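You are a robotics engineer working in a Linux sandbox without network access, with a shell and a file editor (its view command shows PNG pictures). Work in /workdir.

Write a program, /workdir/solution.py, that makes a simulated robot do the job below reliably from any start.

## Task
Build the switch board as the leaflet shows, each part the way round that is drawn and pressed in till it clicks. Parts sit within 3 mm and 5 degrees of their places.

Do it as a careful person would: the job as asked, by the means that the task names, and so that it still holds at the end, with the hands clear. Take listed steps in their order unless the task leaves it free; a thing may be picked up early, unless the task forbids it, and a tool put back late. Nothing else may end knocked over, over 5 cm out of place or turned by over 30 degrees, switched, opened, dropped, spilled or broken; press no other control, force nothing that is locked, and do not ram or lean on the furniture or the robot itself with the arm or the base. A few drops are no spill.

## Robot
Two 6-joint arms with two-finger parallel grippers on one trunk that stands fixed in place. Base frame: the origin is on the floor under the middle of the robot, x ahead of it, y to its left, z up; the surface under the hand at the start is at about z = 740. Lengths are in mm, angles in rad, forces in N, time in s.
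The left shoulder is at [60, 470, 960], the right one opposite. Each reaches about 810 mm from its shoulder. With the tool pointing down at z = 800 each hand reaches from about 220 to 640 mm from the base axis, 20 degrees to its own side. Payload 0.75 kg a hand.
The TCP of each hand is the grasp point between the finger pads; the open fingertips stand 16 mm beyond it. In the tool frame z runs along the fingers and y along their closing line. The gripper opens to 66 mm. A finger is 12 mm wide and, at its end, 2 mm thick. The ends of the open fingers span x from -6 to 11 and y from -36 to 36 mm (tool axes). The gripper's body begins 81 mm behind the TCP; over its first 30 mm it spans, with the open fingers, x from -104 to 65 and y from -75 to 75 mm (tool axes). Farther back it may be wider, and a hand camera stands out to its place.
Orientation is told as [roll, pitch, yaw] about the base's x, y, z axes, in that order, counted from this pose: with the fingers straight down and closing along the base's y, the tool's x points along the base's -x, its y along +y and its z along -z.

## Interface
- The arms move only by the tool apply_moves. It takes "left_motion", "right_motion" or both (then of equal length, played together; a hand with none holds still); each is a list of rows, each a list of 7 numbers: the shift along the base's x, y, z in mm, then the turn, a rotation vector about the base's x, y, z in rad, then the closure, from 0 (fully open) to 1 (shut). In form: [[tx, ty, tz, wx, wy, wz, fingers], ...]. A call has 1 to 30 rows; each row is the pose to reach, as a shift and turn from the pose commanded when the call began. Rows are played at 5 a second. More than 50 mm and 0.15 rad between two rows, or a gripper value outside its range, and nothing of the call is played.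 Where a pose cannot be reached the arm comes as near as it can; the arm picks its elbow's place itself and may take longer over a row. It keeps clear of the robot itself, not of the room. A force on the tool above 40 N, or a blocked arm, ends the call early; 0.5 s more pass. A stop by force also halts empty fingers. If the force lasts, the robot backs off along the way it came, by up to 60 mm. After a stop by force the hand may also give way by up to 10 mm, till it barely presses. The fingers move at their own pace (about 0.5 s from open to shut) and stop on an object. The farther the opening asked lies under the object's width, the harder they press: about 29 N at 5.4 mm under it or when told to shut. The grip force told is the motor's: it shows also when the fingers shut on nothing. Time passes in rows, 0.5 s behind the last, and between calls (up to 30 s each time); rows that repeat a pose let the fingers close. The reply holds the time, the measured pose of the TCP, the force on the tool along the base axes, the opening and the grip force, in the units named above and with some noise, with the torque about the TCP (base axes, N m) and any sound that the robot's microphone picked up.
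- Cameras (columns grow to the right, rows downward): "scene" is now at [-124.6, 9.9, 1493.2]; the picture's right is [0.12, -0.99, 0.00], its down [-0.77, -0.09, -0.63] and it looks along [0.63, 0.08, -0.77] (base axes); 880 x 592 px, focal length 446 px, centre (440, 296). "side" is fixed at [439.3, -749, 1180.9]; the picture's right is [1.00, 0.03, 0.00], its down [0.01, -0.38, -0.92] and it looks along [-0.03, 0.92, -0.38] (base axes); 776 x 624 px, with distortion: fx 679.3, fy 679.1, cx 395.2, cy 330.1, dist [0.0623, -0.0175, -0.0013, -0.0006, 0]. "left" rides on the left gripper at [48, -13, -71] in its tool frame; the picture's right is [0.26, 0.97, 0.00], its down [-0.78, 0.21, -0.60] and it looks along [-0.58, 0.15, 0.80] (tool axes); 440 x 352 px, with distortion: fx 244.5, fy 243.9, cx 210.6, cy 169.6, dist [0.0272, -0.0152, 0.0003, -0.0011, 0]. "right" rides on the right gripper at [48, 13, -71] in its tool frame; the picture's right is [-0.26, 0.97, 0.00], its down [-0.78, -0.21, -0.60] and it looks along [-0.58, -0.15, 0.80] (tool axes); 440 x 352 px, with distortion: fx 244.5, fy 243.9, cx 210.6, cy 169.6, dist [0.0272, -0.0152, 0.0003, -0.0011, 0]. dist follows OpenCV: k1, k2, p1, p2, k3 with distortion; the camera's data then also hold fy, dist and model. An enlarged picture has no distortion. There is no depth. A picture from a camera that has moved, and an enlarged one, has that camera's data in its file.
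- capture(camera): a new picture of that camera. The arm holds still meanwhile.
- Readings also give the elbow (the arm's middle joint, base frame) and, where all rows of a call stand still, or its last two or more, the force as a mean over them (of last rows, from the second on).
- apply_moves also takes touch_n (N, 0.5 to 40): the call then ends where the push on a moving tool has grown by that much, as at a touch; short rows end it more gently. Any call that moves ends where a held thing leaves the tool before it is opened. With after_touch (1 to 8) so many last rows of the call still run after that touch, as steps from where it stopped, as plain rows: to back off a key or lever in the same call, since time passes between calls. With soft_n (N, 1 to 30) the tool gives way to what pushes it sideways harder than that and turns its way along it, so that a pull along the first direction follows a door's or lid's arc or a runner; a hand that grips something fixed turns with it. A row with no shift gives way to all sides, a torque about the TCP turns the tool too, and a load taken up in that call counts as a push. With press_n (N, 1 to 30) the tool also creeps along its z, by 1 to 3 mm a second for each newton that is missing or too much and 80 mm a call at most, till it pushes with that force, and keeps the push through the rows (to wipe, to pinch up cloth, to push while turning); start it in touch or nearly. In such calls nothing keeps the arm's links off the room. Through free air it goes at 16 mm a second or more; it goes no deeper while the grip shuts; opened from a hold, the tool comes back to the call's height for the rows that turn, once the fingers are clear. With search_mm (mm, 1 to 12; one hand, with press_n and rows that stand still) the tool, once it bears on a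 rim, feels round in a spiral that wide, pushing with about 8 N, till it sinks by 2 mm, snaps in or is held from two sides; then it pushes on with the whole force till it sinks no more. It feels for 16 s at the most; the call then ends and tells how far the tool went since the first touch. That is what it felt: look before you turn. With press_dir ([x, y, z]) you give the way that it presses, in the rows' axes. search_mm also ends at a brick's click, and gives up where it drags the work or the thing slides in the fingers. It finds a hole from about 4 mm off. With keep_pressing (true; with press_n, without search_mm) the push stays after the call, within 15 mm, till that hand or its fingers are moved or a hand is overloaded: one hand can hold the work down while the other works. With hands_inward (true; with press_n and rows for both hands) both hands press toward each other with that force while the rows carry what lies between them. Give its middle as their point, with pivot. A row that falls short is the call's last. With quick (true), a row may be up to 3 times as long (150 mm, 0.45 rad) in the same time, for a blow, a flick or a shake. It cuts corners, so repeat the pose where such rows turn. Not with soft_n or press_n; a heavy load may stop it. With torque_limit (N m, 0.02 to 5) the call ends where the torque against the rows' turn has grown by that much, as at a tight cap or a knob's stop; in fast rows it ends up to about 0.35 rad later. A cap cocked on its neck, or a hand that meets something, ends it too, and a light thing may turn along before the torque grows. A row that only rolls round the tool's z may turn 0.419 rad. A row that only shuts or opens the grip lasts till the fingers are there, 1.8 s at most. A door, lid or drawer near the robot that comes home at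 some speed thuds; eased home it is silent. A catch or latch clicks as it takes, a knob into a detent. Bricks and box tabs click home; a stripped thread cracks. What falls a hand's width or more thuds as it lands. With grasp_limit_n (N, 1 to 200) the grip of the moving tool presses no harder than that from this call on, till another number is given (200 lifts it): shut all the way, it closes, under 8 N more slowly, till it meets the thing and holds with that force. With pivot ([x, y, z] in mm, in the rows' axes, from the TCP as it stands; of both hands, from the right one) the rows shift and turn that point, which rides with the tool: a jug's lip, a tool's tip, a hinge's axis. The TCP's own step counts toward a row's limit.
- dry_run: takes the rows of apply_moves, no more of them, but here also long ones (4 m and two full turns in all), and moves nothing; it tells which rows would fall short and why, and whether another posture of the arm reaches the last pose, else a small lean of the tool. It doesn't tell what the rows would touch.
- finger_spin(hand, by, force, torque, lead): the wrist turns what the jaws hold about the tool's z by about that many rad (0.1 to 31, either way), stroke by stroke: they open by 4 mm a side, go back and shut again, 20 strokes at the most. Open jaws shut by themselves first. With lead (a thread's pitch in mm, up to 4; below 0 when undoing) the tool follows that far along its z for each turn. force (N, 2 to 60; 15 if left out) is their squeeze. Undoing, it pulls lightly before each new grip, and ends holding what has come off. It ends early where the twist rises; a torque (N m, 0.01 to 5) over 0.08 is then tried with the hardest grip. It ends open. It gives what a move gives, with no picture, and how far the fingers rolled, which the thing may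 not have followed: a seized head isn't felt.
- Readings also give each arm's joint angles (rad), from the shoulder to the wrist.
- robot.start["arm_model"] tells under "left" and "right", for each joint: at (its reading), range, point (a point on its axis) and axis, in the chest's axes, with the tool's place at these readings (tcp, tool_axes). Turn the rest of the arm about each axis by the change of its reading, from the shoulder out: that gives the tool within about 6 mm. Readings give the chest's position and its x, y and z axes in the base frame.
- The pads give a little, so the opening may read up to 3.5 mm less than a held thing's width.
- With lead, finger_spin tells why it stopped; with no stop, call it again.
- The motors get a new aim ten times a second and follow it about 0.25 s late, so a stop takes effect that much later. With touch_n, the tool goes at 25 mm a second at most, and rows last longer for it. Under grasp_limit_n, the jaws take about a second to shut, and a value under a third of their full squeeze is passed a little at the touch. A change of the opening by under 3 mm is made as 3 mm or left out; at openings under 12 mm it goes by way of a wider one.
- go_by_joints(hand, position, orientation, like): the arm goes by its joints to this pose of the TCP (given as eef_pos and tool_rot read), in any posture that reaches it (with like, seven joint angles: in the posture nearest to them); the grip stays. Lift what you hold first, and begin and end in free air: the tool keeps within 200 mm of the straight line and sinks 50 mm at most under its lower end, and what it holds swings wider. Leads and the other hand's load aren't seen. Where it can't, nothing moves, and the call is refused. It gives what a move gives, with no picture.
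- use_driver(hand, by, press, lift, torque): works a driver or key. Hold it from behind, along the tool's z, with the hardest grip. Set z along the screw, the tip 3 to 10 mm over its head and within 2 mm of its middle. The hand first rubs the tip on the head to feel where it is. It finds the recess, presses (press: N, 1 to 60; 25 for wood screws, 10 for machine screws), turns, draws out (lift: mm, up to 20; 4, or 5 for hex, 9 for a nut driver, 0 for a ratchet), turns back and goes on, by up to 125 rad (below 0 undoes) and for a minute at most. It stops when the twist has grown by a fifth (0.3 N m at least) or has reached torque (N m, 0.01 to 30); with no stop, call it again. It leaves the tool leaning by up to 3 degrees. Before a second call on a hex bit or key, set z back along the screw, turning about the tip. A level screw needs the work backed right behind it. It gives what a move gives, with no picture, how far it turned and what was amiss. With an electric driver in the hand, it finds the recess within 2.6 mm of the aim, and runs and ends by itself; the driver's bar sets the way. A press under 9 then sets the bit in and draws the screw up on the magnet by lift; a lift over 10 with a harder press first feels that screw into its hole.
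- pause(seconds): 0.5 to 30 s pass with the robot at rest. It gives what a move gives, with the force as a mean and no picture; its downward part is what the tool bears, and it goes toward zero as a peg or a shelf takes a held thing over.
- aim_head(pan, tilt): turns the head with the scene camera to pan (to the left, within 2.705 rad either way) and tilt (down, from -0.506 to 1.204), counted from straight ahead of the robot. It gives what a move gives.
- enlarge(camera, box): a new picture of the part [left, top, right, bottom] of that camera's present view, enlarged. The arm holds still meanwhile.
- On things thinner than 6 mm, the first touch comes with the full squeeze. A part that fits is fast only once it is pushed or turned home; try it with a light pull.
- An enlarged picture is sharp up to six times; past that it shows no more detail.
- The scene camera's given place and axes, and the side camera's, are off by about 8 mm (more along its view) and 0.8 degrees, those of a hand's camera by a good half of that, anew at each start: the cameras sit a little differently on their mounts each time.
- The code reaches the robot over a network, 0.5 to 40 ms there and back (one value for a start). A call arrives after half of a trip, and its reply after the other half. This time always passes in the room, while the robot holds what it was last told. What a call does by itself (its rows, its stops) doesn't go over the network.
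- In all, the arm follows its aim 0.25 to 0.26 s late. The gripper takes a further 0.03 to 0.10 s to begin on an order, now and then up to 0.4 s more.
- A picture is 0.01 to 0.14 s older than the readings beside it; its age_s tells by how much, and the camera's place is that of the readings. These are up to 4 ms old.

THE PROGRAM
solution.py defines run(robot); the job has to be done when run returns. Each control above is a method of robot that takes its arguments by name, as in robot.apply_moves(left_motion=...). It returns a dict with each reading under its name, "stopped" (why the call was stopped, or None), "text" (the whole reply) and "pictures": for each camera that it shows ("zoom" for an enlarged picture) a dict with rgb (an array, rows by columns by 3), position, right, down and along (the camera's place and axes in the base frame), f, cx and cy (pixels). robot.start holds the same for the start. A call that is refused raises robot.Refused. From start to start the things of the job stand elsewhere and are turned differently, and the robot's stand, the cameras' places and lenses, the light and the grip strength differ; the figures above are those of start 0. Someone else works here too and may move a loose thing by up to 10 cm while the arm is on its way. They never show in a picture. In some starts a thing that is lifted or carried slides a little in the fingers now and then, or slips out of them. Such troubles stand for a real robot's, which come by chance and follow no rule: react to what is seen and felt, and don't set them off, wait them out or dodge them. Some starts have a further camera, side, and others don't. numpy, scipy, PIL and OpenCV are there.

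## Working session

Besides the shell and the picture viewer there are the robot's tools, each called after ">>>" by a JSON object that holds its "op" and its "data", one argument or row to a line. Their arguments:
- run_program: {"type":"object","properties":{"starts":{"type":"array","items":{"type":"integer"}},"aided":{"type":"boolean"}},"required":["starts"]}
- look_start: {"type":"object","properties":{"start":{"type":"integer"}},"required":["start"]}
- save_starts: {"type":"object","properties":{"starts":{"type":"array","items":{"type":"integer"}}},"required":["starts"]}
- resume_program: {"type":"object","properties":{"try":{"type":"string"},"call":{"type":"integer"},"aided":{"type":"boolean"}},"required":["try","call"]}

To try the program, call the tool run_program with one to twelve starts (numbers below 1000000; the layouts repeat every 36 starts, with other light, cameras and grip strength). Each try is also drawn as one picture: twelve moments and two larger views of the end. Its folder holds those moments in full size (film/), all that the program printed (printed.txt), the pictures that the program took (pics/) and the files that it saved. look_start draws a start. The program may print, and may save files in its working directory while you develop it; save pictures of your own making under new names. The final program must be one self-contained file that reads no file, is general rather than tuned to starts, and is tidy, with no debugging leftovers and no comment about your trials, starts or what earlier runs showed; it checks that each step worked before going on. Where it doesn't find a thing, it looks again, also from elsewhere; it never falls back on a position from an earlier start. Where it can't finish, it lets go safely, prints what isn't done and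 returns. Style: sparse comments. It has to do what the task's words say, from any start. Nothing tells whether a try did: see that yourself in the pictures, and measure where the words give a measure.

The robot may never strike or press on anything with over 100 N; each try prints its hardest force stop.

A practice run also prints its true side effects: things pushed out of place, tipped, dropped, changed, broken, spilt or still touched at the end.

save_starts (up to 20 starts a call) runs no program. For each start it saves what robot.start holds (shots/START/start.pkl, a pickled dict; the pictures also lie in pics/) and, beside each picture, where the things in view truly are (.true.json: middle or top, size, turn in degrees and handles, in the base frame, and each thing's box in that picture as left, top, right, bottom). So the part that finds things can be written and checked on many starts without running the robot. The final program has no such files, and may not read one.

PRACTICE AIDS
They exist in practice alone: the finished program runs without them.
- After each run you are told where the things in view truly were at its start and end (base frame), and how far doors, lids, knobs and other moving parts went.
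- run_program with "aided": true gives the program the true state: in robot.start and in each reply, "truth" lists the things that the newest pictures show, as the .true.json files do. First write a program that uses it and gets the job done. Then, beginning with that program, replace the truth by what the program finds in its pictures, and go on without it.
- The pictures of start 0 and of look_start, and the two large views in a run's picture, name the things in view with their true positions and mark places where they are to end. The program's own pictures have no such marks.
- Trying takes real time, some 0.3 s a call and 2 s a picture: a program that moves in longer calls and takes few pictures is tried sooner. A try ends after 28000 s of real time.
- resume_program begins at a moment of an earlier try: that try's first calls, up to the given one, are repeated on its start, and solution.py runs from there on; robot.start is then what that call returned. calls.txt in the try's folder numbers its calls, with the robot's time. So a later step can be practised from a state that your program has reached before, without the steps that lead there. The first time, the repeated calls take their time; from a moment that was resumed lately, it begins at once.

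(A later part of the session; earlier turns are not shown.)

```bash
cd /workdir && cat src/track.py; sleep 100; grep -E "SETBACK|HIT|rror|not done|MB" tmp/f13.txt tmp/f22.txt | cut -c1-200
```

```text
from geom import *


# ---------------------------------------------------------------- shapes

PAINT = {
    'bench': (105, 135, 115), 'white': (240, 245, 233), 'black': (40, 44, 42), 'slate': (68, 72, 72),
    'grey': (168, 178, 176), 'steel': (135, 142, 145), 'knob': (100, 108, 112), 'beige': (235, 222, 168),
    'blue': (48, 80, 160), 'green': (48, 135, 64), 'brass': (160, 135, 50), 'red': (215, 80, 78),
    'orange': (225, 150, 62), 'wood': (122, 80, 54), 'pine': (132, 98, 60), 'mark': (62, 64, 63),
}
PAINTS = list(PAINT)
COLOURS = np.array(list(PAINT.values()), float)
Solid = collections.namedtuple('Solid', 'paint corners rounding', defaults=[0.0])


def block(paint, length, width, z0, z1, x=0.0, y=0.0, rounding=0.0):
    corners = itertools.product((x - length / 2, x + length / 2), (y - width / 2, y + width / 2), (z0, z1))
    return Solid(paint, np.array(list(corners)), rounding)


def disc(paint, diameter, z0, z1, x=0.0, y=0.0, sides=12, top=None):
    a = np.arange(sides) * 2 * np.pi / sides
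    outward = np.c_[np.cos(a), np.sin(a)] / (1 + np.cos(np.pi / sides))
    rings = [np.c_[(x, y) + d * outward, np.full(sides, z)] for d, z in ((diameter, z0), (top or diameter, z1))]
    return Solid(paint, np.vstack(rings))


class Shape:
    """A rigid thing made of painted convex solids."""

    def __init__(self, *solids):
        planes, paints, first, edges = [], [], [], []
        for paint, corners, rounding in solids:
            hull = ConvexHull(corners)
            faces, face_of = np.unique(hull.equations.round(5) + 0.0, axis=0, return_inverse=True)
            first.append(len(planes))
            planes += list(faces)
            paints += [PAINTS.index(paint)] * len(faces)
            for i, k in itertools.product(range(len(face_of)), range(3)):
                sides = face_of[[i, hull.neighbors[i, k]]]
                if sides[0] < sides[1]:
                    edges.append([*corners[np.delete(hull.simplices[i], k)], *(rounding * faces[sides, :3])])
        self.planes, self.paints, self.first = np.array(planes), np.array(paints), np.array(first)
        self.edges = np.array(edges)
        self.solids = [solid.corners for solid in solids]
        self.corners = np.vstack(self.solids)
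        self.low, self.high = self.corners.min(0), self.corners.max(0)
        self.middle, self.radius = (self.low + self.high) / 2, norm(self.high - self.low) / 2

    def tracing(self, *solids):
        """The same shape, to be fitted by the edges of these solids alone."""
        shape = copy.copy(self)
        shape.edges = Shape(*solids).edges
        return shape

    def edge_points(self, eye, pixel, spacing):
        """Points along the crisp edges, their directions, and the shift to where each edge shows if it is rounded."""
        step = pixel * spacing
        counts = np.diff(np.r_[0, np.cumsum(norm(self.edges[:, 1] - self.edges[:, 0])) / step].round()).astype(int)
        which = np.repeat(np.arange(len(counts)), counts)
        share = (np.arange(len(which)) - (np.cumsum(counts) - counts)[which] + 0.5) / counts[which]
        a, b, m, n = self.edges[which].transpose(1, 0, 2)
        points = a + share[:, None] * (b - a)
        facing_m, facing_n = (((eye - points) * normal).sum(1, keepdims=True) for normal in (m, n))
        bulge = np.where(facing_m * facing_n < 0, m * abs(facing_n) + n * abs(facing_m), m + n)
        crisp = (np.minimum(facing_m, facing_n)[:, 0] < 0) | (norm(m) < 2.5 * pixel)
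        return np.array([points, unit(b - a), norm(m)[:, None] * unit(bulge) - m - n])[:, crisp]

    def cast(self, origin, rays):
        """Distance to the first face that each ray meets, and that face."""
        slope = rays @ self.planes[:, :3].T + 1e-12
        t = -(self.planes[:, :3] @ origin + self.planes[:, 3]) / slope
        entering = np.where(slope < 0, t, -1e9)
        enter = np.maximum.reduceat(entering, self.first, axis=1)
        leave = np.minimum.reduceat(np.where(slope > 0, t, 1e9), self.first, axis=1)
        depth = np.where((enter < leave) & (enter > 0), enter, 1e9).min(1)
        return depth, np.abs(entering - depth[:, None]).argmin(1)

    def distance(self, points):
        """Lower bound of the distance from the surface, negative inside."""
        d = points @ self.planes[:, :3].T + self.planes[:, 3]
        return np.maximum.reduceat(d, self.first, axis=1).min(1)


def cast(things, origin, rays):
    """Depth, paint, face normal and owner of what each ray meets among (shape, pose) pairs."""
    depth = (BENCH_Z - origin[2]) / np.minimum(rays[:, 2], -1e-3)
    depth, paint, owner = depth + 30, np.zeros(len(rays), int), np.full(len(rays), -1)
    normal = np.tile(Z, (len(rays), 1))
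    for k, (shape, T) in enumerate(things):
        centre = apply(T, shape.middle) - origin
        near = np.flatnonzero(centre @ centre - np.maximum(rays @ centre, 0) ** 2 < shape.radius ** 2)
        if len(near):
            d, face = shape.cast(apply(inv(T), origin), rays[near] @ T[:3, :3])
            hit = d < depth[near]
            near, face = near[hit], face[hit]
            depth[near], paint[near], owner[near] = d[hit], shape.paints[face], k
            normal[near] = shape.planes[face, :3] @ T[:3, :3].T
    return depth, paint, normal, owner


def shaded(paint, normal):
    return COLOURS[paint] * (0.64 + 0.36 * np.maximum(normal[:, 2:], 0))


# ---------------------------------------------------------------- fitting shapes to pictures

class View:
    """A picture without distortion, and the pose of its camera."""

    def __init__(self, picture, blur=0.7):
        self.rgb = cv2.GaussianBlur(picture['rgb'].astype(np.float32), (0, 0), blur)
        self.f = picture['f']
        self.centre = np.array([picture['cx'], picture['cy']]) - 0.5
        self.size = np.array(self.rgb.shape[1::-1])
        self.told = np.eye(4)
        axes = np.c_[picture['right'], picture['down'], picture['along']]
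        self.told[:3] = np.c_[Rotation.from_matrix(axes).as_matrix(), picture['position']]
        self.T = self.told
        self.hidden = np.zeros(self.rgb.shape[:2], np.uint8)

    def project(self, points):
        p = apply(inv(self.T), points)
        return self.centre + self.f * p[..., :2] / np.maximum(p[..., 2:], 1.0)

    def rays(self, pixels):
        return unit(np.c_[(pixels - self.centre) / self.f, np.ones(len(pixels))]) @ self.T[:3, :3].T

    def sample(self, pixels, image=None):
        grid = pixels.astype(np.float32).reshape(len(pixels), -1, 2)
        image = self.rgb if image is None else image
        out = cv2.remap(image, grid, None, cv2.INTER_LINEAR, borderMode=cv2.BORDER_REPLICATE)
        return out.reshape(pixels.shape[:-1] + image.shape[2:])

    def shows(self, pixels, border=3):
        inside = ((pixels > border) & (pixels < self.size - 1 - border)).all(-1)
        column, row = np.moveaxis(np.clip(pixels.round().astype(int), 0, self.size - 1), -1, 0)
        return inside & (self.hidden[row, column] == 0)


class Outline:
    """The edges of some things that a view should show, with the change of colour across each."""

    def __init__(self, view, things, others=(), spacing=4.0):
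        self.view = view
        origin = view.T[:3, 3]
        parts = []
        for shape, T in things:
            eye = apply(inv(T), origin)
            p, d, shift = shape.edge_points(eye, norm(shape.middle - eye) / view.f, spacing)
            parts.append([apply(T, p), d @ T[:3, :3].T, apply(T, p + shift)])
        sharp, along, points = np.concatenate(parts, axis=1)
        keep = view.shows(view.project(sharp)) & (norm(np.cross(along, unit(sharp - origin))) > 0.3)
        scene = list(things) + list(others)
        keep[keep] = cast(scene, origin, unit(sharp[keep] - origin))[0] > norm(sharp[keep] - origin) - 0.3
        sharp, along, points = sharp[keep], along[keep], points[keep]
        pixels = view.project(sharp)
        across = unit(view.project(sharp + 0.1 * along) - pixels)[:, ::-1] * (1, -1)
        (depth0, paint0, normal0, _), (depth1, paint1, normal1, _) = (
            cast(scene, origin, view.rays(pixels + side * across)) for side in (-1.5, 1.5))
        step = shaded(paint1, normal1) - shaded(paint0, normal0)
        keep = (paint0 != paint1) | (norm(normal1 - normal0) > 0.6) | (np.abs(depth1 - depth0) > 25)
        self.points, self.across, self.step = points[keep], across[keep], step[keep]
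        self.pixels = view.project(self.points)

    def strength(self, slope):
        """How well colour slopes, given per edge point, agree with the expected change."""
        expected = np.einsum('nkc,nc->nk', slope, unit(self.step).astype(np.float32))
        doubt = np.clip(1.2 - norm(self.step) / 90, 0.0, 0.8)[:, None]
        return np.maximum(expected, doubt * norm(slope))

    def best_shifts(self, reach, count):
        """The shifts in the picture, up to reach pixels, at which the edges match best."""
        stride = max(1.0, reach / 14)
        image = cv2.GaussianBlur(self.view.rgb, (0, 0), 0.6 * stride)
        line = np.arange(-np.ceil(reach / stride), np.ceil(reach / stride) + 1) * stride
        shifts = np.stack(np.meshgrid(line, line), -1).reshape(-1, 2)
        at, half = self.pixels[:, None] + shifts, stride * self.across[:, None]
        s = self.strength(self.view.sample(at + half, image) - self.view.sample(at - half, image))
        score = (s / (s + 30)).mean(0) * (1 - 0.15 * (norm(shifts) / reach) ** 2)
        grid = score.reshape(len(line), -1)
        peaks = np.flatnonzero(grid >= cv2.dilate(grid, np.ones((3, 3))))
        return shifts[peaks[np.argsort(-score[peaks])[:count]]]

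    def find(self, reach):
        """Offsets and weights of the three best edges across each point."""
        line = np.arange(-np.ceil(reach) - 2, np.ceil(reach) + 3)
        at = self.pixels[:, None] + line[:, None] * self.across[:, None]
        side = self.across[:, None, ::-1] * (1, -1)
        profile = sum(self.view.sample(at + k * side) for k in (-1, 0, 1)) / 3
        s = self.strength(profile[:, 2:] - profile[:, :-2])
        before, middle, after = s[:, :-2], s[:, 1:-1], s[:, 2:]
        peak = (middle > before) & (middle >= after) & (middle > 4)
        offset = line[2:-2] + 0.5 * (after - before) / np.maximum(2 * middle - before - after, 1e-3) * peak
        weight = peak * middle ** 2 / (middle ** 2 + (9 + 0.12 * norm(self.step)[:, None]) ** 2)
        best = np.argsort(-weight, axis=1)[:, :3]
        return np.take_along_axis(offset, best, 1), np.take_along_axis(weight, best, 1)


def placed(T, things):
    return [(shape, T @ local) for shape, local in things]


class Fit:
    """Pose of a rigid group of things that best matches the edges in the views.

    sigma says how far (mm, rad) the pose may lie from the prior, along the prior's own axes."""

    def __init__(self, views, things, prior, sigma, others=(), start=None, reaches=(6, 3, 2), spacing=4.0):
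        self.T = prior if start is None else start
        self.score, self.count = 0.0, 0
        stiffness = np.diag(1 / np.square(sigma))
        self.cov = np.linalg.inv(stiffness)
        for reach in reaches:
            outlines = [Outline(view, placed(self.T, things), others, spacing) for view in views]
            found = [(o, apply(inv(self.T), o.points), *o.find(reach)) for o in outlines if len(o.points) > 5]
            if not found:
                self.score, self.count = 0.0, 0
                return
            for width in np.geomspace(reach * 0.7, max(0.6, reach * 0.2), 5):
                J, miss, weight = (np.concatenate(x) for x in zip(*(self.terms(*f, width) for f in found)))
                H = (J.T * weight) @ J / width ** 2 + stiffness
                step = np.linalg.solve(H, (J.T * weight) @ miss / width ** 2 - stiffness @ twist(inv(prior) @ self.T))
                self.T = self.T @ pose(step[:3], step[3:])
            self.score, self.count, self.cov = weight.mean(), len(weight), np.linalg.inv(H)

    def terms(self, outline, local, offsets, weights, width):
        view = outline.view
        C = inv(view.T) @ self.T
        p = apply(C, local)
        pixels = view.centre + view.f * p[:, :2] / p[:, 2:]
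        miss = offsets - ((pixels - outline.pixels) * outline.across).sum(1)[:, None]
        weights = weights * np.exp(-0.5 * (miss / width) ** 2)
        slope = np.c_[outline.across, -(outline.across * p[:, :2]).sum(1) / p[:, 2]] * view.f / p[:, 2:] @ C[:3, :3]
        mean = (miss * weights).sum(1) / (weights.sum(1) + 1e-9)
        return np.c_[slope, np.cross(local, slope)], mean, weights.max(1)


def search(view, things, prior, sigma, reach, others=(), count=4):
    """The best fit in one view when the things may show up to reach pixels from where they are expected."""
    outline = Outline(view, placed(prior, things), others, spacing=6)
    starts = [prior]
    if len(outline.points) > 10:
        depth = np.median(apply(inv(view.T), outline.points)[:, 2])
        starts = [pose(view.T[:3, :2] @ shift * depth / view.f) @ prior for shift in outline.best_shifts(reach, count)]
    reaches = (12, 7, 4, 2) if reach > 20 else (6, 3, 2)
    return max((Fit([view], things, prior, sigma, others, start, reaches) for start in starts), key=lambda f: f.score)


def refined(view, shape, T, pivot, doubts, others):
    """Pose and score of a thing under the least doubt about the pivot's pose that no greater one clearly beats."""
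    best, local = None, inv(pivot) @ T
    for sigma, reach in doubts:
        fit = search(view, [(shape, local)], pivot, sigma, reach * view.f / norm((pivot - view.T)[:3, 3]), others, 3)
        if not best or fit.score * min(1, fit.count / (best.count + 1)) > best.score + 0.11:
            best = fit
    return best.T @ local, best.score


def mask(view, things, margin=4):
    """Leaves the part of a view that these things cover out of all fits."""
    u, v = np.meshgrid(np.arange(0, view.size[0], 4) + 1.5, np.arange(0, view.size[1], 4) + 1.5)
    covered = cast(things, view.T[:3, 3], view.rays(np.c_[u.ravel(), v.ravel()]))[3].reshape(u.shape) >= 0
    covered = cv2.resize(covered.astype(np.uint8), None, fx=4, fy=4, interpolation=cv2.INTER_NEAREST)
    view.hidden = cv2.dilate(covered, np.ones((2 * margin + 1,) * 2))[:view.size[1], :view.size[0]]
```

```bash
cd /workdir && sleep 120; grep -E "SETBACK|HIT|rror|not done|MB" tmp/f13.txt tmp/f22.txt | cut -c1-200; pgrep -fa fake.py; grep -c CARRY tmp/f13.txt tmp/f22.txt
```

```text
tmp/f13.txt:SETBACK the fingers missed the earth link
tmp/f13.txt:SETBACK the fingers missed the earth link
tmp/f13.txt:SETBACK the fingers missed the earth link
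tmp/f13.txt:SETBACK the fingers missed the earth link
tmp/f13.txt:SETBACK the fingers missed the earth link
tmp/f13.txt:SETBACK the fingers missed the earth link
tmp/f13.txt:SETBACK the fingers missed the earth link
tmp/f13.txt:SETBACK the fingers missed the earth link
tmp/f13.txt:SETBACK the fingers missed the earth link
tmp/f13.txt:SETBACK the fingers missed the earth link
tmp/f13.txt:!!! HIT box -1.5 insert
tmp/f13.txt:!!! HIT box -1.5 insert
tmp/f13.txt:!!! HIT box -1.5 insert
tmp/f22.txt:MB 306 cpu 174 t 1309.7
tmp/f22.txt:not done: [] 0
tmp/f13.txt:21
tmp/f22.txt:25
```

```bash
cd /workdir && grep -n -B8 -m2 "SETBACK" tmp/f13.txt | cut -c1-200; grep CARRY tmp/f13.txt | cut -c1-150
```

```text
40-    heard: snap
41-  push 8 [-0.1  0.1  0.5 -0.  -0.1  0. ] [0 0 0]
42-STEP earth link [  0. -45.]
43-CARRY earth link left cost 7.99 w 51 tilt -44 tip [-5.  2. 11.] spare 170,1 FINAL t 137.6
44-locate left 0.59 611 11 [-1.1  0.5  1.3] [-0.9 -0.4  0.1]
45- fit earth link 0.76 [-0.6 -0.2  0.5  0.4  0.2 -0.1]
46- at grip [-0.1  0.1  0.3 -0.   0.  -0. ]
47- opening 37.75 of 51.4
48:SETBACK the fingers missed the earth link
49-survey: missing [] box [599.  31.]
50-CARRY earth link left cost 8.09 w 51 tilt -44 tip [-5.  2. 11.] spare 166,0 FINAL t 154.5
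51-locate left 0.53 617 10 [-2.6  0.2  2.5] [-0.2 -1.   0. ]
52- fit earth link 0.78 [-1.  -1.1 -0.5  0.4  0.5 -0. ]
53- at grip [-0.1  0.   0.2  0.   0.  -0. ]
54- opening 37.75 of 51.4
55:SETBACK the fingers missed the earth link
CARRY neutral link right cost 3.31 w 14 tilt -15 tip [ 0.  0. 10.] spare 226,85 stage [298.  28.] t 45.3
CARRY neutral link left cost 2.27 w 50 tilt 30 tip [ 0.  0. 11.] spare 71,9 FINAL t 78.4
CARRY earth link left cost 7.99 w 51 tilt -44 tip [-5.  2. 11.] spare 170,1 FINAL t 137.6
CARRY earth link left cost 8.09 w 51 tilt -44 tip [-5.  2. 11.] spare 166,0 FINAL t 154.5
CARRY earth link left cost 8.19 w 51 tilt -44 tip [ 5. -2. 11.] spare 160,-0 FINAL t 172.6
CARRY earth link left cost 8.94 w 51 tilt -44 tip [-5.  2. 11.] spare 155,-1 FINAL t 190.7
CARRY earth link left cost 9.20 w 14 tilt 0 tip [0. 0. 8.] spare 78,152 stage [380. 164.] t 208.8
CARRY earth link left cost 8.57 w 51 tilt -44 tip [-5.  2. 11.] spare 147,-0 FINAL t 213.7
CARRY earth link left cost 9.12 w 14 tilt 0 tip [0. 0. 8.] spare 74,151 stage [380. 164.] t 239.1
CARRY earth link left cost 8.41 w 51 tilt -44 tip [-5.  2. 11.] spare 141,1 FINAL t 247.3
CARRY earth link left cost 9.07 w 14 tilt 0 tip [0. 0. 8.] spare 72,152 stage [380. 164.] t 272.7
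CARRY earth link left cost 8.52 w 51 tilt -44 tip [ 5. -2. 11.] spare 136,0 FINAL t 281.1
CARRY earth link left cost 8.89 w 51 tilt -44 tip [ 5. -2. 11.] spare 138,-0 FINAL t 306.5
CARRY earth link left cost 8.39 w 51 tilt -44 tip [-5.  2. 11.] spare 135,-0 FINAL t 311.2
CARRY earth link left cost 8.35 w 51 tilt -44 tip [ 5. -2. 11.] spare 133,-0 FINAL t 324.7
CARRY earth link left cost 8.47 w 51 tilt -44 tip [-5.  2. 11.] spare 130,-0 FINAL t 329.2
CARRY earth link left cost 8.39 w 51 tilt -44 tip [-5.  2. 11.] spare 129,-0 FINAL t 342.7
CARRY earth link left cost 8.20 w 51 tilt -44 tip [-5.  2. 11.] spare 125,-0 FINAL t 347.2
CARRY frame left cost 1.22 w 18 tilt -30 tip [-74.   0.  -1.] spare 103,32 FINAL t 360.7
CARRY outlet left cost 4.00 w 44 tilt 55 tip [-13.   0.  25.] spare 245,-1 FINAL t 402.4
CARRY outlet left cost 4.03 w 44 tilt 55 tip [-13.   0.  25.] spare 245,-1 FINAL 
```

```bash
cd /workdir && pkill -f fake.py; cp -r src tmp/src_020
```

```text
(no output)
```

>>> {"op": "run_program", "data": {
  "starts": [10,14,31,32,33,34,35,22]
}}

```text
start 10: the program ran to its end; ended at 1964 s after 1205 calls; force stops 0; side effects: sb switch12 on the floor; picture: runs/020_start10/film.png
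truly, at the start (base frame, mm): neutral link middle [399.0, -162.0, 751.0], turned 83.0 degrees; earth link middle [444.0, -94.0, 751.0], turned 79.0 degrees; grid frame middle [577.0, 430.0, 756.0], turned -178.0 degrees; three-pin outlet middle [680.0, 190.0, 754.0], turned -95.0 degrees; three-pin outlet middle [479.0, -182.0, 754.0], turned -107.0 degrees; fan regulator middle [408.0, 350.0, 759.0], turned -140.0 degrees; light switch middle [585.0, 210.0, 756.0], turned -24.0 degrees; light switch middle [425.0, 176.0, 756.0], turned 90.0 degrees; light switch middle [463.0, -3.0, 756.0], turned -24.0 degrees; light switch middle [486.0, 208.0, 756.0], turned 55.0 degrees; light switch middle [501.0, -265.0, 756.0], turned -162.0 degrees; light switch middle [414.0, -349.0, 756.0], turned 150.0 degrees; fuse base middle [386.0, -17.0, 754.0], turned -18.0 degrees; neon indicator middle [415.0, 232.0, 754.0], turned 8.0 degrees; bell push middle [399.0, -265.0, 756.0], turned -120.0 degrees; aerial outlet middle [387.0, -82.0, 757.0], turned 81.0 degrees
truly, at the end (base frame, mm): neutral link middle [605.0, 85.0, 761.0], turned -90.0 degrees; earth link middle [605.0, -5.0, 761.0], turned -90.0 degrees; grid frame middle [605.0, 40.0, 797.0], turned -90.0 degrees; three-pin outlet middle [650.0, 40.0, 793.0], turned -90.0 degrees; three-pin outlet middle [650.0, 107.0, 793.0], turned -90.0 degrees; fan regulator middle [560.0, 40.0, 798.0], turned 90.0 degrees; light switch middle [560.0, -39.0, 795.0], turned -90.0 degrees; light switch middle [650.0, 73.0, 795.0], turned 89.0 degrees; light switch middle [560.0, 118.0, 795.0], turned -90.0 degrees; light switch middle [560.0, 96.0, 795.0], turned -90.0 degrees; light switch middle [560.0, 6.0, 795.0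], turned -90.0 degrees; light switch middle [365.0, -649.0, 11.0], turned 61.0 degrees; fuse base middle [647.0, -19.0, 809.0], turned -88.0 degrees; neon indicator middle [397.0, 15.0, 754.0], turned -90.0 degrees; bell push middle [399.0, -265.0, 756.0], turned -120.0 degrees; aerial outlet middle [387.0, -81.0, 757.0], turned 81.0 degrees
                                                                                                                                                                                                                                                                                                                                                                                                                                                                                                                                                                                                                                                                                                                                                                                                                                                                                                                                                                                                                                                                                                                                                                                                                                                                                                                                                                                                                                                                                                                                                                                                                                                                                                                                                                                                                                                                                                                                                                                                                                                                                                                                       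                                                                                                                                                                                                                                                                                                                         
MB 581 cpu 305 t 1963.7
not done: ['switch', 'fuse base', 'neon', 'aerial outlet', 'bell push', 'fuse carrier', 'knob', 'cover'] 0

start 14: the program ran to its end; ended at 1980 s after 1269 calls; force stops 1, the hardest at 40 N; side effects: none; picture: runs/020_start14/film.png
truly, at the start (base frame, mm): neutral link middle [427.0, -25.0, 751.0], turned -77.0 degrees; earth link middle [442.0, 370.0, 751.0], turned 146.0 degrees; grid frame middle [629.0, 366.0, 758.0], turned 100.0 degrees; three-pin outlet middle [452.0, 133.0, 754.0], turned 43.0 degrees; three-pin outlet middle [439.0, -110.0, 754.0], turned -79.0 degrees; fan regulator middle [466.0, 259.0, 759.0], turned -19.0 degrees; light switch middle [488.0, 430.0, 756.0], turned 163.0 degrees; light switch middle [378.0, 140.0, 756.0], turned 8.0 degrees; light switch middle [402.0, 213.0, 756.0], turned 158.0 degrees; light switch middle [384.0, 4.0, 756.0], turned -176.0 degrees; light switch middle [397.0, -263.0, 756.0], turned -164.0 degrees; light switch middle [472.0, -171.0, 756.0], turned 60.0 degrees; fuse base middle [462.0, 47.0, 754.0], turned -156.0 degrees; neon indicator middle [430.0, 530.0, 754.0], turned -80.0 degrees; bell push middle [408.0, -162.0, 756.0], turned -89.0 degrees; aerial outlet middle [496.0, -54.0, 757.0], turned 90.0 degrees
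truly, at the end (base frame, mm): neutral link middle [604.0, 136.0, 761.0], turned -90.0 degrees; earth link middle [604.0, 46.0, 761.0], turned 90.0 degrees; grid frame middle [604.0, 91.0, 797.0], turned -90.0 degrees; three-pin outlet middle [649.0, 158.0, 793.0], turned -90.0 degrees; three-pin outlet middle [649.0, 91.0, 793.0], turned -90.0 degrees; fan regulator middle [559.0, 91.0, 798.0], turned -90.0 degrees; light switch middle [649.0, 57.0, 795.0], turned -90.0 degrees; light switch middle [559.0, 169.0, 795.0], turned 90.0 degrees; light switch middle [649.0, 124.0, 795.0], turned 90.0 degrees; light switch middle [559.0, 147.0, 795.0], turned -90.0 degrees; light switch middle [559.0, 57.0, 795.0], turned 90.0 degrees; light switch middle [559.0, 12.0, 795.0], turned -90.0 degrees; fuse base middle [649.0, 34.0, 793.0], turned 90.0 degrees; neon indicator middle [649.0, 12.0, 793.0], turned -91.0 degrees; bell push middle [559.0, 124.0, 795.0], turned -90.0 degrees; aerial outlet middle [559.0, 34.0, 795.0], turned 90.0 degrees
                                                                                                                                                                                                                                                                                                                                                                                                                                                                                                                                                                                                                                                                                                                                                                                                                                                                                                                                                                                                                                                                                                                                                                                                                                                                                                                                                                                           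                                                                                                                                                                                                                                                                                                                                                                                                                                                                                                                                                                                                                                                                                                                                                                                                                                                                                                                                                                                                                                                                                                                                  
MB 382 cpu 243 t 1980.0
not done: ['fuse carrier', 'knob', 'cover'] 0

start 31: the program ran to its end; ended at 1974 s after 1279 calls; force stops 1, the hardest at 40 N; side effects: none; picture: runs/020_start31/film.png
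truly, at the start (base frame, mm): neutral link middle [392.0, -315.0, 751.0], turned 179.0 degrees; earth link middle [437.0, 195.0, 751.0], turned 124.0 degrees; grid frame middle [632.0, 385.0, 758.0], turned -88.0 degrees; three-pin outlet middle [381.0, 366.0, 754.0], turned -94.0 degrees; three-pin outlet middle [437.0, 14.0, 754.0], turned -117.0 degrees; fan regulator middle [451.0, 365.0, 759.0], turned 91.0 degrees; light switch middle [506.0, 526.0, 756.0], turned -25.0 degrees; light switch middle [405.0, 140.0, 756.0], turned -89.0 degrees; light switch middle [511.0, 255.0, 756.0], turned 160.0 degrees; light switch middle [394.0, -138.0, 756.0], turned 4.0 degrees; light switch middle [472.0, -268.0, 756.0], turned 6.0 degrees; light switch middle [390.0, -274.0, 756.0], turned -90.0 degrees; fuse base middle [455.0, -144.0, 754.0], turned -64.0 degrees; neon indicator middle [449.0, 555.0, 754.0], turned 8.0 degrees; bell push middle [450.0, -204.0, 756.0], turned 147.0 degrees; aerial outlet middle [447.0, -75.0, 757.0], turned 137.0 degrees
truly, at the end (base frame, mm): neutral link middle [605.0, 135.0, 761.0], turned 90.0 degrees; earth link middle [606.0, 45.0, 761.0], turned -90.0 degrees; grid frame middle [606.0, 90.0, 797.0], turned -90.0 degrees; three-pin outlet middle [650.0, 157.0, 793.0], turned -90.0 degrees; three-pin outlet middle [651.0, 90.0, 793.0], turned -90.0 degrees; fan regulator middle [561.0, 90.0, 798.0], turned -90.0 degrees; light switch middle [651.0, 56.0, 795.0], turned -89.0 degrees; light switch middle [560.0, 146.0, 795.0], turned 90.0 degrees; light switch middle [650.0, 124.0, 795.0], turned 90.0 degrees; light switch middle [560.0, 168.0, 795.0], turned 90.0 degrees; light switch middle [561.0, 56.0, 795.0],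 turned 90.0 degrees; light switch middle [561.0, 11.0, 795.0], turned 90.0 degrees; fuse base middle [651.0, 34.0, 793.0], turned -90.0 degrees; neon indicator middle [651.0, 11.0, 793.0], turned -91.0 degrees; bell push middle [560.0, 123.0, 795.0], turned 90.0 degrees; aerial outlet middle [561.0, 33.0, 795.0], turned 90.0 degrees
                                                                                                                                                                                                                                                                                                                                                                                                                                                                                                                                                                                                                                                                                                                                                                                                                                                                                                                                                                                                                                                                                                                                                                                                                                                                                                                                                                                                                                                                                                                                                                                                                                                                                                                                                                                                                                                                                                                                                                                                                                                                                                                                                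                                                                                                                                                                                                                                                                                                                                                                                                            
MB 363 cpu 220 t 1974.2
not done: [] 0

start 32: the program ran to its end; ended at 1977 s after 1346 calls; force stops 1, the hardest at 40 N; side effects: none; picture: runs/020_start32/film.png
truly, at the start (base frame, mm): neutral link middle [370.0, -374.0, 751.0], turned -154.0 degrees; earth link middle [327.0, 406.0, 751.0], turned -153.0 degrees; grid frame middle [578.0, 329.0, 758.0], turned -92.0 degrees; three-pin outlet middle [344.0, 168.0, 754.0], turned -135.0 degrees; three-pin outlet middle [353.0, -109.0, 754.0], turned -68.0 degrees; fan regulator middle [421.0, 468.0, 759.0], turned -127.0 degrees; light switch middle [619.0, 193.0, 756.0], turned -97.0 degrees; light switch middle [522.0, -110.0, 756.0], turned 97.0 degrees; light switch middle [428.0, 244.0, 756.0], turned -166.0 degrees; light switch middle [371.0, 97.0, 756.0], turned 120.0 degrees; light switch middle [441.0, -371.0, 756.0], turned -161.0 degrees; light switch middle [450.0, -116.0, 756.0], turned -159.0 degrees; fuse base middle [419.0, -39.0, 754.0], turned 25.0 degrees; neon indicator middle [335.0, 31.0, 754.0], turned -85.0 degrees; bell push middle [368.0, -207.0, 756.0], turned 34.0 degrees; aerial outlet middle [371.0, 355.0, 757.0], turned -80.0 degrees
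truly, at the end (base frame, mm): neutral link middle [554.0, 86.0, 761.0], turned -90.0 degrees; earth link middle [554.0, -4.0, 761.0], turned -90.0 degrees; grid frame middle [554.0, 41.0, 797.0], turned -90.0 degrees; three-pin outlet middle [599.0, 41.0, 793.0], turned -90.0 degrees; three-pin outlet middle [599.0, 108.0, 793.0], turned -90.0 degrees; fan regulator middle [509.0, 41.0, 798.0], turned -90.0 degrees; light switch middle [599.0, 7.0, 795.0], turned -91.0 degrees; light switch middle [509.0, -38.0, 795.0], turned 90.0 degrees; light switch middle [509.0, 97.0, 795.0], turned 90.0 degrees; light switch middle [599.0, 74.0, 795.0], turned 90.0 degrees; light switch middle [509.0, 7.0, 795.0], turned 90.0 degrees; light switch middle [509.0, 119.0, 795.0], turned -90.0 degrees; fuse base middle [599.0, -16.0, 793.0], turned 90.0 degrees; neon indicator middle [599.0, -38.0, 793.0], turned -90.0 degrees; bell push middle [509.0, 74.0, 795.0], turned 90.0 degrees; aerial outlet middle [509.0, -16.0, 795.0], turned 90.0 degrees
                                                                                                                                                                                                                                                                                                                                                                                                                                                                                                                                                                                                                                                                                                                                                                                                                                                                                                                                                                                                                                                                                                                                                                                                                                                                                                                                                                                              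                                                                                                                                                                                                                                                                                                                                                                                                                                                                                                                                                                                                                                                                                                                                                                                                                                                                                                                                                                                                                                                                                                                                                       
MB 380 cpu 236 t 1976.6
not done: ['cover'] 0

start 33: the program ran to its end; ended at 1825 s after 1180 calls; force stops 0; side effects: none; picture: runs/020_start33/film.png
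truly, at the start (base frame, mm): neutral link middle [410.0, -138.0, 751.0], turned 13.0 degrees; earth link middle [625.0, 189.0, 751.0], turned -19.0 degrees; grid frame middle [579.0, 330.0, 758.0], turned -87.0 degrees; three-pin outlet middle [421.0, 213.0, 754.0], turned -148.0 degrees; three-pin outlet middle [322.0, 95.0, 754.0], turned 48.0 degrees; fan regulator middle [381.0, 393.0, 759.0], turned -88.0 degrees; light switch middle [388.0, 464.0, 756.0], turned -100.0 degrees; light switch middle [410.0, 75.0, 756.0], turned 57.0 degrees; light switch middle [416.0, 298.0, 756.0], turned 23.0 degrees; light switch middle [426.0, 0.0, 756.0], turned 44.0 degrees; light switch middle [363.0, -339.0, 756.0], turned 118.0 degrees; light switch middle [386.0, -272.0, 756.0], turned 71.0 degrees; fuse base middle [325.0, 181.0, 754.0], turned 7.0 degrees; neon indicator middle [305.0, 324.0, 754.0], turned 4.0 degrees; bell push middle [345.0, -131.0, 756.0], turned -145.0 degrees; aerial outlet middle [345.0, 18.0, 757.0], turned -176.0 degrees
truly, at the end (base frame, mm): neutral link middle [554.0, 85.0, 761.0], turned 90.0 degrees; earth link middle [554.0, -5.0, 761.0], turned 90.0 degrees; grid frame middle [554.0, 40.0, 797.0], turned -90.0 degrees; three-pin outlet middle [599.0, 40.0, 793.0], turned -90.0 degrees; three-pin outlet middle [599.0, 108.0, 793.0], turned -90.0 degrees; fan regulator middle [509.0, 40.0, 798.0], turned 90.0 degrees; light switch middle [509.0, -39.0, 795.0], turned 90.0 degrees; light switch middle [509.0, 119.0, 795.0], turned 90.0 degrees; light switch middle [599.0, 74.0, 795.0], turned -90.0 degrees; light switch middle [509.0, 96.0, 795.0], turned 90.0 degrees; light switch middle [599.0, 6.0, 795.0], turned 90.0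 degrees; light switch middle [509.0, 6.0, 795.0], turned -90.0 degrees; fuse base middle [599.0, -16.0, 793.0], turned -89.0 degrees; neon indicator middle [599.0, -39.0, 793.0], turned -90.0 degrees; bell push middle [509.0, 74.0, 795.0], turned -90.0 degrees; aerial outlet middle [509.0, -16.0, 795.0], turned -90.0 degrees
                                                                                                                                                                                                                                                                                                                                                                                                                                                                                                                                                                                                                                                                                                                                                                                                                                                                                                                                                                                                                                                                                                                                                                                                                                                                                                                                                                                                                                                                                                                                                                                                                                                                                                                                                                                                                                                                                                                                                                                                                                                                                                                                                        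                                                                                                                                                                                                                                                                                                                                                                                                    
MB 379 cpu 195 t 1824.6
not done: [] 0

start 34: the program ran to its end; ended at 1981 s after 1292 calls; force stops 1, the hardest at 40 N; side effects: none; picture: runs/020_start34/film.png
truly, at the start (base frame, mm): neutral link middle [539.0, -167.0, 751.0], turned -1.0 degrees; earth link middle [460.0, 160.0, 751.0], turned -88.0 degrees; grid frame middle [742.0, 251.0, 754.0], turned 167.0 degrees; three-pin outlet middle [362.0, 110.0, 754.0], turned 41.0 degrees; three-pin outlet middle [358.0, -80.0, 754.0], turned -151.0 degrees; fan regulator middle [343.0, 326.0, 759.0], turned -66.0 degrees; light switch middle [323.0, 396.0, 756.0], turned -9.0 degrees; light switch middle [437.0, 91.0, 756.0], turned 160.0 degrees; light switch middle [468.0, 365.0, 756.0], turned 60.0 degrees; light switch middle [560.0, 118.0, 756.0], turned 88.0 degrees; light switch middle [417.0, -161.0, 756.0], turned -100.0 degrees; light switch middle [387.0, -234.0, 756.0], turned 61.0 degrees; fuse base middle [437.0, -79.0, 754.0], turned 161.0 degrees; neon indicator middle [409.0, 193.0, 754.0], turned -127.0 degrees; bell push middle [358.0, -330.0, 756.0], turned 141.0 degrees; aerial outlet middle [405.0, 260.0, 757.0], turned -61.0 degrees
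truly, at the end (base frame, mm): neutral link middle [554.0, 34.0, 761.0], turned -90.0 degrees; earth link middle [554.0, -56.0, 761.0], turned -90.0 degrees; grid frame middle [554.0, -11.0, 797.0], turned -90.0 degrees; three-pin outlet middle [599.0, 57.0, 793.0], turned -90.0 degrees; three-pin outlet middle [599.0, -11.0, 793.0], turned -90.0 degrees; fan regulator middle [509.0, -11.0, 798.0], turned 90.0 degrees; light switch middle [599.0, 23.0, 795.0], turned -90.0 degrees; light switch middle [509.0, -89.0, 795.0], turned 90.0 degrees; light switch middle [509.0, 46.0, 795.0], turned 90.0 degrees; light switch middle [509.0, 68.0, 795.0], turned 90.0 degrees; light switch middle [509.0, -44.0, 795.0], turned 90.0 degrees; light switch middle [599.0, -44.0, 795.0], turned -89.0 degrees; fuse base middle [599.0, -67.0, 793.0], turned 90.0 degrees; neon indicator middle [599.0, -89.0, 793.0], turned 90.0 degrees; bell push middle [509.0, 23.0, 795.0], turned 90.0 degrees; aerial outlet middle [509.0, -67.0, 795.0], turned -90.0 degrees
                                                                                                                                                                                                                                                                                                                                                                                                                                                                                                                                                                                                                                                                                                                                                                                                                                                                                                                                                                                                                                                                                                                                                                                                                                                                                                                                                                                         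                                                                                                                                                                                                                                                                                                                                                                                                                                                                                                                                                                                                                                                                                                                                                                                                                                                                                                                                                                                                                                                                                                                                                            
MB 434 cpu 202 t 1980.9
not done: ['cover'] 0

start 35: the program ran to its end; ended at 1878 s after 1215 calls; force stops 3, the hardest at 40 N; side effects: none; picture: runs/020_start35/film.png
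truly, at the start (base frame, mm): neutral link middle [395.0, -42.0, 751.0], turned 60.0 degrees; earth link middle [362.0, 255.0, 751.0], turned -165.0 degrees; grid frame middle [582.0, 292.0, 758.0], turned -92.0 degrees; three-pin outlet middle [454.0, 198.0, 754.0], turned -90.0 degrees; three-pin outlet middle [373.0, -277.0, 754.0], turned -119.0 degrees; fan regulator middle [438.0, 398.0, 759.0], turned -152.0 degrees; light switch middle [373.0, 480.0, 756.0], turned -90.0 degrees; light switch middle [433.0, -126.0, 756.0], turned 145.0 degrees; light switch middle [337.0, 327.0, 756.0], turned -9.0 degrees; light switch middle [560.0, 133.0, 756.0], turned 27.0 degrees; light switch middle [372.0, -215.0, 756.0], turned -92.0 degrees; light switch middle [421.0, -375.0, 756.0], turned -27.0 degrees; fuse base middle [349.0, 62.0, 754.0], turned 101.0 degrees; neon indicator middle [420.0, 24.0, 754.0], turned -66.0 degrees; bell push middle [360.0, -126.0, 756.0], turned 43.0 degrees; aerial outlet middle [420.0, 94.0, 757.0], turned 147.0 degrees
truly, at the end (base frame, mm): neutral link middle [555.0, 35.0, 761.0], turned 90.0 degrees; earth link middle [554.0, -55.0, 761.0], turned 90.0 degrees; grid frame middle [555.0, -10.0, 797.0], turned -90.0 degrees; three-pin outlet middle [599.0, 58.0, 793.0], turned -90.0 degrees; three-pin outlet middle [600.0, -10.0, 793.0], turned -90.0 degrees; fan regulator middle [510.0, -10.0, 798.0], turned 90.0 degrees; light switch middle [510.0, -88.0, 795.0], turned 90.0 degrees; light switch middle [510.0, -43.0, 795.0], turned -90.0 degrees; light switch middle [599.0, 24.0, 795.0], turned -90.0 degrees; light switch middle [509.0, 69.0, 795.0], turned -90.0 degrees; light switch middle [600.0, -43.0, 795.0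], turned 90.0 degrees; light switch middle [509.0, 47.0, 795.0], turned -90.0 degrees; fuse base middle [600.0, -66.0, 793.0], turned 90.0 degrees; neon indicator middle [600.0, -88.0, 793.0], turned -90.0 degrees; bell push middle [509.0, 24.0, 795.0], turned 90.0 degrees; aerial outlet middle [510.0, -66.0, 795.0], turned 91.0 degrees
                                                                                                                                                                                                                                                                                                                                                                                                                                                                                                                                                                                                                                                                                                                                                                                                                                                                                                                                                                                                                                                                                                                                                                                                                                                                                                                                                                                                                                                                                                                                                                                                                                                                                                                                                                                                                                                                                                                                                                                                                                                                                                                                            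                                                                                                                                                                                                                                                                                                                                                                                                                
MB 398 cpu 206 t 1878.5
not done: [] 0

start 22: the program ran to its end; ended at 1977 s after 1331 calls; force stops 2, the hardest at 40 N; side effects: none; picture: runs/020_start22/film.png
truly, at the start (base frame, mm): neutral link middle [302.0, -382.0, 751.0], turned 97.0 degrees; earth link middle [458.0, 193.0, 751.0], turned -114.0 degrees; grid frame middle [596.0, 349.0, 758.0], turned 173.0 degrees; three-pin outlet middle [367.0, 144.0, 754.0], turned 161.0 degrees; three-pin outlet middle [380.0, -198.0, 754.0], turned -132.0 degrees; fan regulator middle [428.0, 369.0, 759.0], turned 75.0 degrees; light switch middle [535.0, 121.0, 756.0], turned 76.0 degrees; light switch middle [319.0, 37.0, 756.0], turned -172.0 degrees; light switch middle [388.0, 209.0, 756.0], turned -124.0 degrees; light switch middle [454.0, -232.0, 756.0], turned -127.0 degrees; light switch middle [339.0, -123.0, 756.0], turned 131.0 degrees; light switch middle [341.0, -57.0, 756.0], turned 94.0 degrees; fuse base middle [375.0, 5.0, 754.0], turned -8.0 degrees; neon indicator middle [426.0, 437.0, 754.0], turned -109.0 degrees; bell push middle [364.0, -347.0, 756.0], turned 94.0 degrees; aerial outlet middle [406.0, -50.0, 757.0], turned 73.0 degrees
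truly, at the end (base frame, mm): neutral link middle [555.0, 35.0, 761.0], turned -90.0 degrees; earth link middle [555.0, -55.0, 761.0], turned 90.0 degrees; grid frame middle [555.0, -10.0, 797.0], turned -90.0 degrees; three-pin outlet middle [600.0, 58.0, 793.0], turned -90.0 degrees; three-pin outlet middle [600.0, -10.0, 793.0], turned -90.0 degrees; fan regulator middle [510.0, -10.0, 798.0], turned -90.0 degrees; light switch middle [510.0, -89.0, 795.0], turned -90.0 degrees; light switch middle [510.0, 69.0, 795.0], turned -90.0 degrees; light switch middle [510.0, 46.0, 795.0], turned 90.0 degrees; light switch middle [600.0, -44.0, 795.0], turned 90.0 degrees; light switch middle [510.0, -44.0, 795.0], turned -90.0 degrees; light switch middle [600.0, 24.0, 795.0], turned 90.0 degrees; fuse base middle [600.0, -66.0, 794.0], turned -91.0 degrees; neon indicator middle [600.0, -89.0, 793.0], turned 90.0 degrees; bell push middle [510.0, 24.0, 796.0], turned -89.0 degrees; aerial outlet middle [510.0, -66.0, 795.0], turned 90.0 degrees
                                                                                                                                                                                                                                                                                                                                                                                                                                                                                                                                                                                                                                                                                                                                                                                                                                                                                                                                                                                                                                                                                                                                                                                                                                                                                                                                                                                       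                                                                                                                                                                                                                                                                                                                                                                                                                                                                                                                                                                                                                                                                                                                                                                                                                                                                                                                                                                                                                                                                                                            
MB 407 cpu 225 t 1976.5
not done: ['fuse base', 'bell push', 'fuse carrier', 'knob', 'cover'] 0
```

```bash
cd /workdir
cat brief.py; for s in 10 14 22 31 32 33 34 35; do echo == $s; grep -E "SETBACK|MEND|pop|thud|Trace" runs/020_start$s/printed.txt | cut -c1-170 | uniq -c; done
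```

```text
import sys,glob,re
run=sys.argv[1]; only=sys.argv[2:]
for f in sorted(glob.glob(f'runs/{run}_start*/printed.txt'),key=lambda f:int(re.search(r'start(\d+)',f)[1])):
    s=re.search(r'start(\d+)',f)[1]
    if only and s not in only: continue
    out=f'== {s}'; last=''; lastpush=''
    L=[re.sub(r' +',' ',l.strip()).replace('[ ','[').replace(' ]',']') for l in open(f)]
    for k,l in enumerate(L):
        if l.startswith('CARRY'):
            m=re.match(r'CARRY (.*) (left|right) cost (\S+) w (\S+) tilt (\S+) tip .* spare (\S+) (FINAL|stage).* t (\d+)',l); out+=f'\n{m[8]} {m[1]} {m[2][0].upper()} w{m[4]} t{m[5]} s{m[6]}'+(' stage' if m[7]=='stage' else '')
        elif l.startswith('there'):
            v=re.search(r'\[(.*)\]',l)[1].split(); out+=f' |z{v[2]}'
        elif l.startswith('held'):
            v=[float(x) for x in re.search(r'\[(.*)\]',l)[1].split()]; sc=float(l.split()[1])
            if sc<.3 or max(map(abs,v))>2.5: out+=f' (held {sc} {v})'
        elif l.startswith('press'): out+=' P'+l.split()[3]; inpress=1
        elif l.startswith('heard'): out+=' '+l[7:]+(L[k+1].split()[1] if k+1<len(L) and L[k+1].startswith('push') else '')
        elif l.startswith(('SETBACK','MEND','not done','Trace')) or 'Error' in l or (l.startswith('survey') and '[]' not in l): out+=' !'+l
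    print(out)
== 10
      2 SETBACK the neutral link has shifted too far in the fingers
      1 SETBACK the earth link is not where it was
      1 SETBACK the frame is not where it was
      1 SETBACK stopped in row 13 (right hand): the held thing left the tool; the commanded pose is now the measured one
      1 SETBACK the switch has shifted too far in the fingers
      1     heard: thud, thud, thud
      1 SETBACK the switch has shifted too far in the fingers
      1 SETBACK stopped in row 2 (right hand): the held thing left the tool; the commanded pose is now the measured one
      1 SETBACK stopped in row 3 (right hand): the held thing left the tool; the commanded pose is now the measured one
      1 SETBACK no grip takes the fuse base to its place
== 14
      1 SETBACK stopped in row 3 (left hand): the force on the tool passed its limit at 40 N (the readings are from after the stop); the commanded pose is now the measured one
      1 SETBACK the outlet is not where it was
      2 SETBACK the fingers missed the neon
== 22
      1 SETBACK the frame is not where it was
      1 SETBACK stopped in row 3 (left hand): the force on the tool passed its limit at 40 N (the readings are from after the stop); the commanded pose is now the measured one
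      1 SETBACK stopped in row 3 (right hand): the force on the tool passed its limit at 40 N (the readings are from after the stop); the commanded pose is now the measured one
      2 SETBACK the fuse base does not go in
== 31
      1 SETBACK the outlet has shifted too far in the fingers
      1 SETBACK stopped in row 3 (left hand): the force on the tool passed its limit at 40 N (the readings are from after the stop); the commanded pose is now the measured one
== 32
      1 SETBACK the cover does not go in
      1 SETBACK stopped in row 3 (left hand): the force on the tool passed its limit at 40 N (the readings are from after the stop); the commanded pose is now the measured one
== 33
      1     heard: pop
      1 MEND frame
      1 MEND switch
      1 SETBACK a pose was out of reach
== 34
      1 SETBACK stopped in row 3 (right hand): the force on the tool passed its limit at 40 N (the readings are from after the stop); the commanded pose is now the measured one
== 35
      1 SETBACK stopped in row 3 (left hand): the force on the tool passed its limit at 40 N (the readings are from after the stop); the commanded pose is now the measured one
      1 SETBACK stopped in row 3 (right hand): the force on the tool passed its limit at 40 N (the readings are from after the stop); the commanded pose is now the measured one
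      1 SETBACK stopped in row 2 (right hand): the force on the tool passed its limit at 40 N (the readings are from after the stop); the commanded pose is now the measured one
      1 SETBACK the switch is not where it was
```

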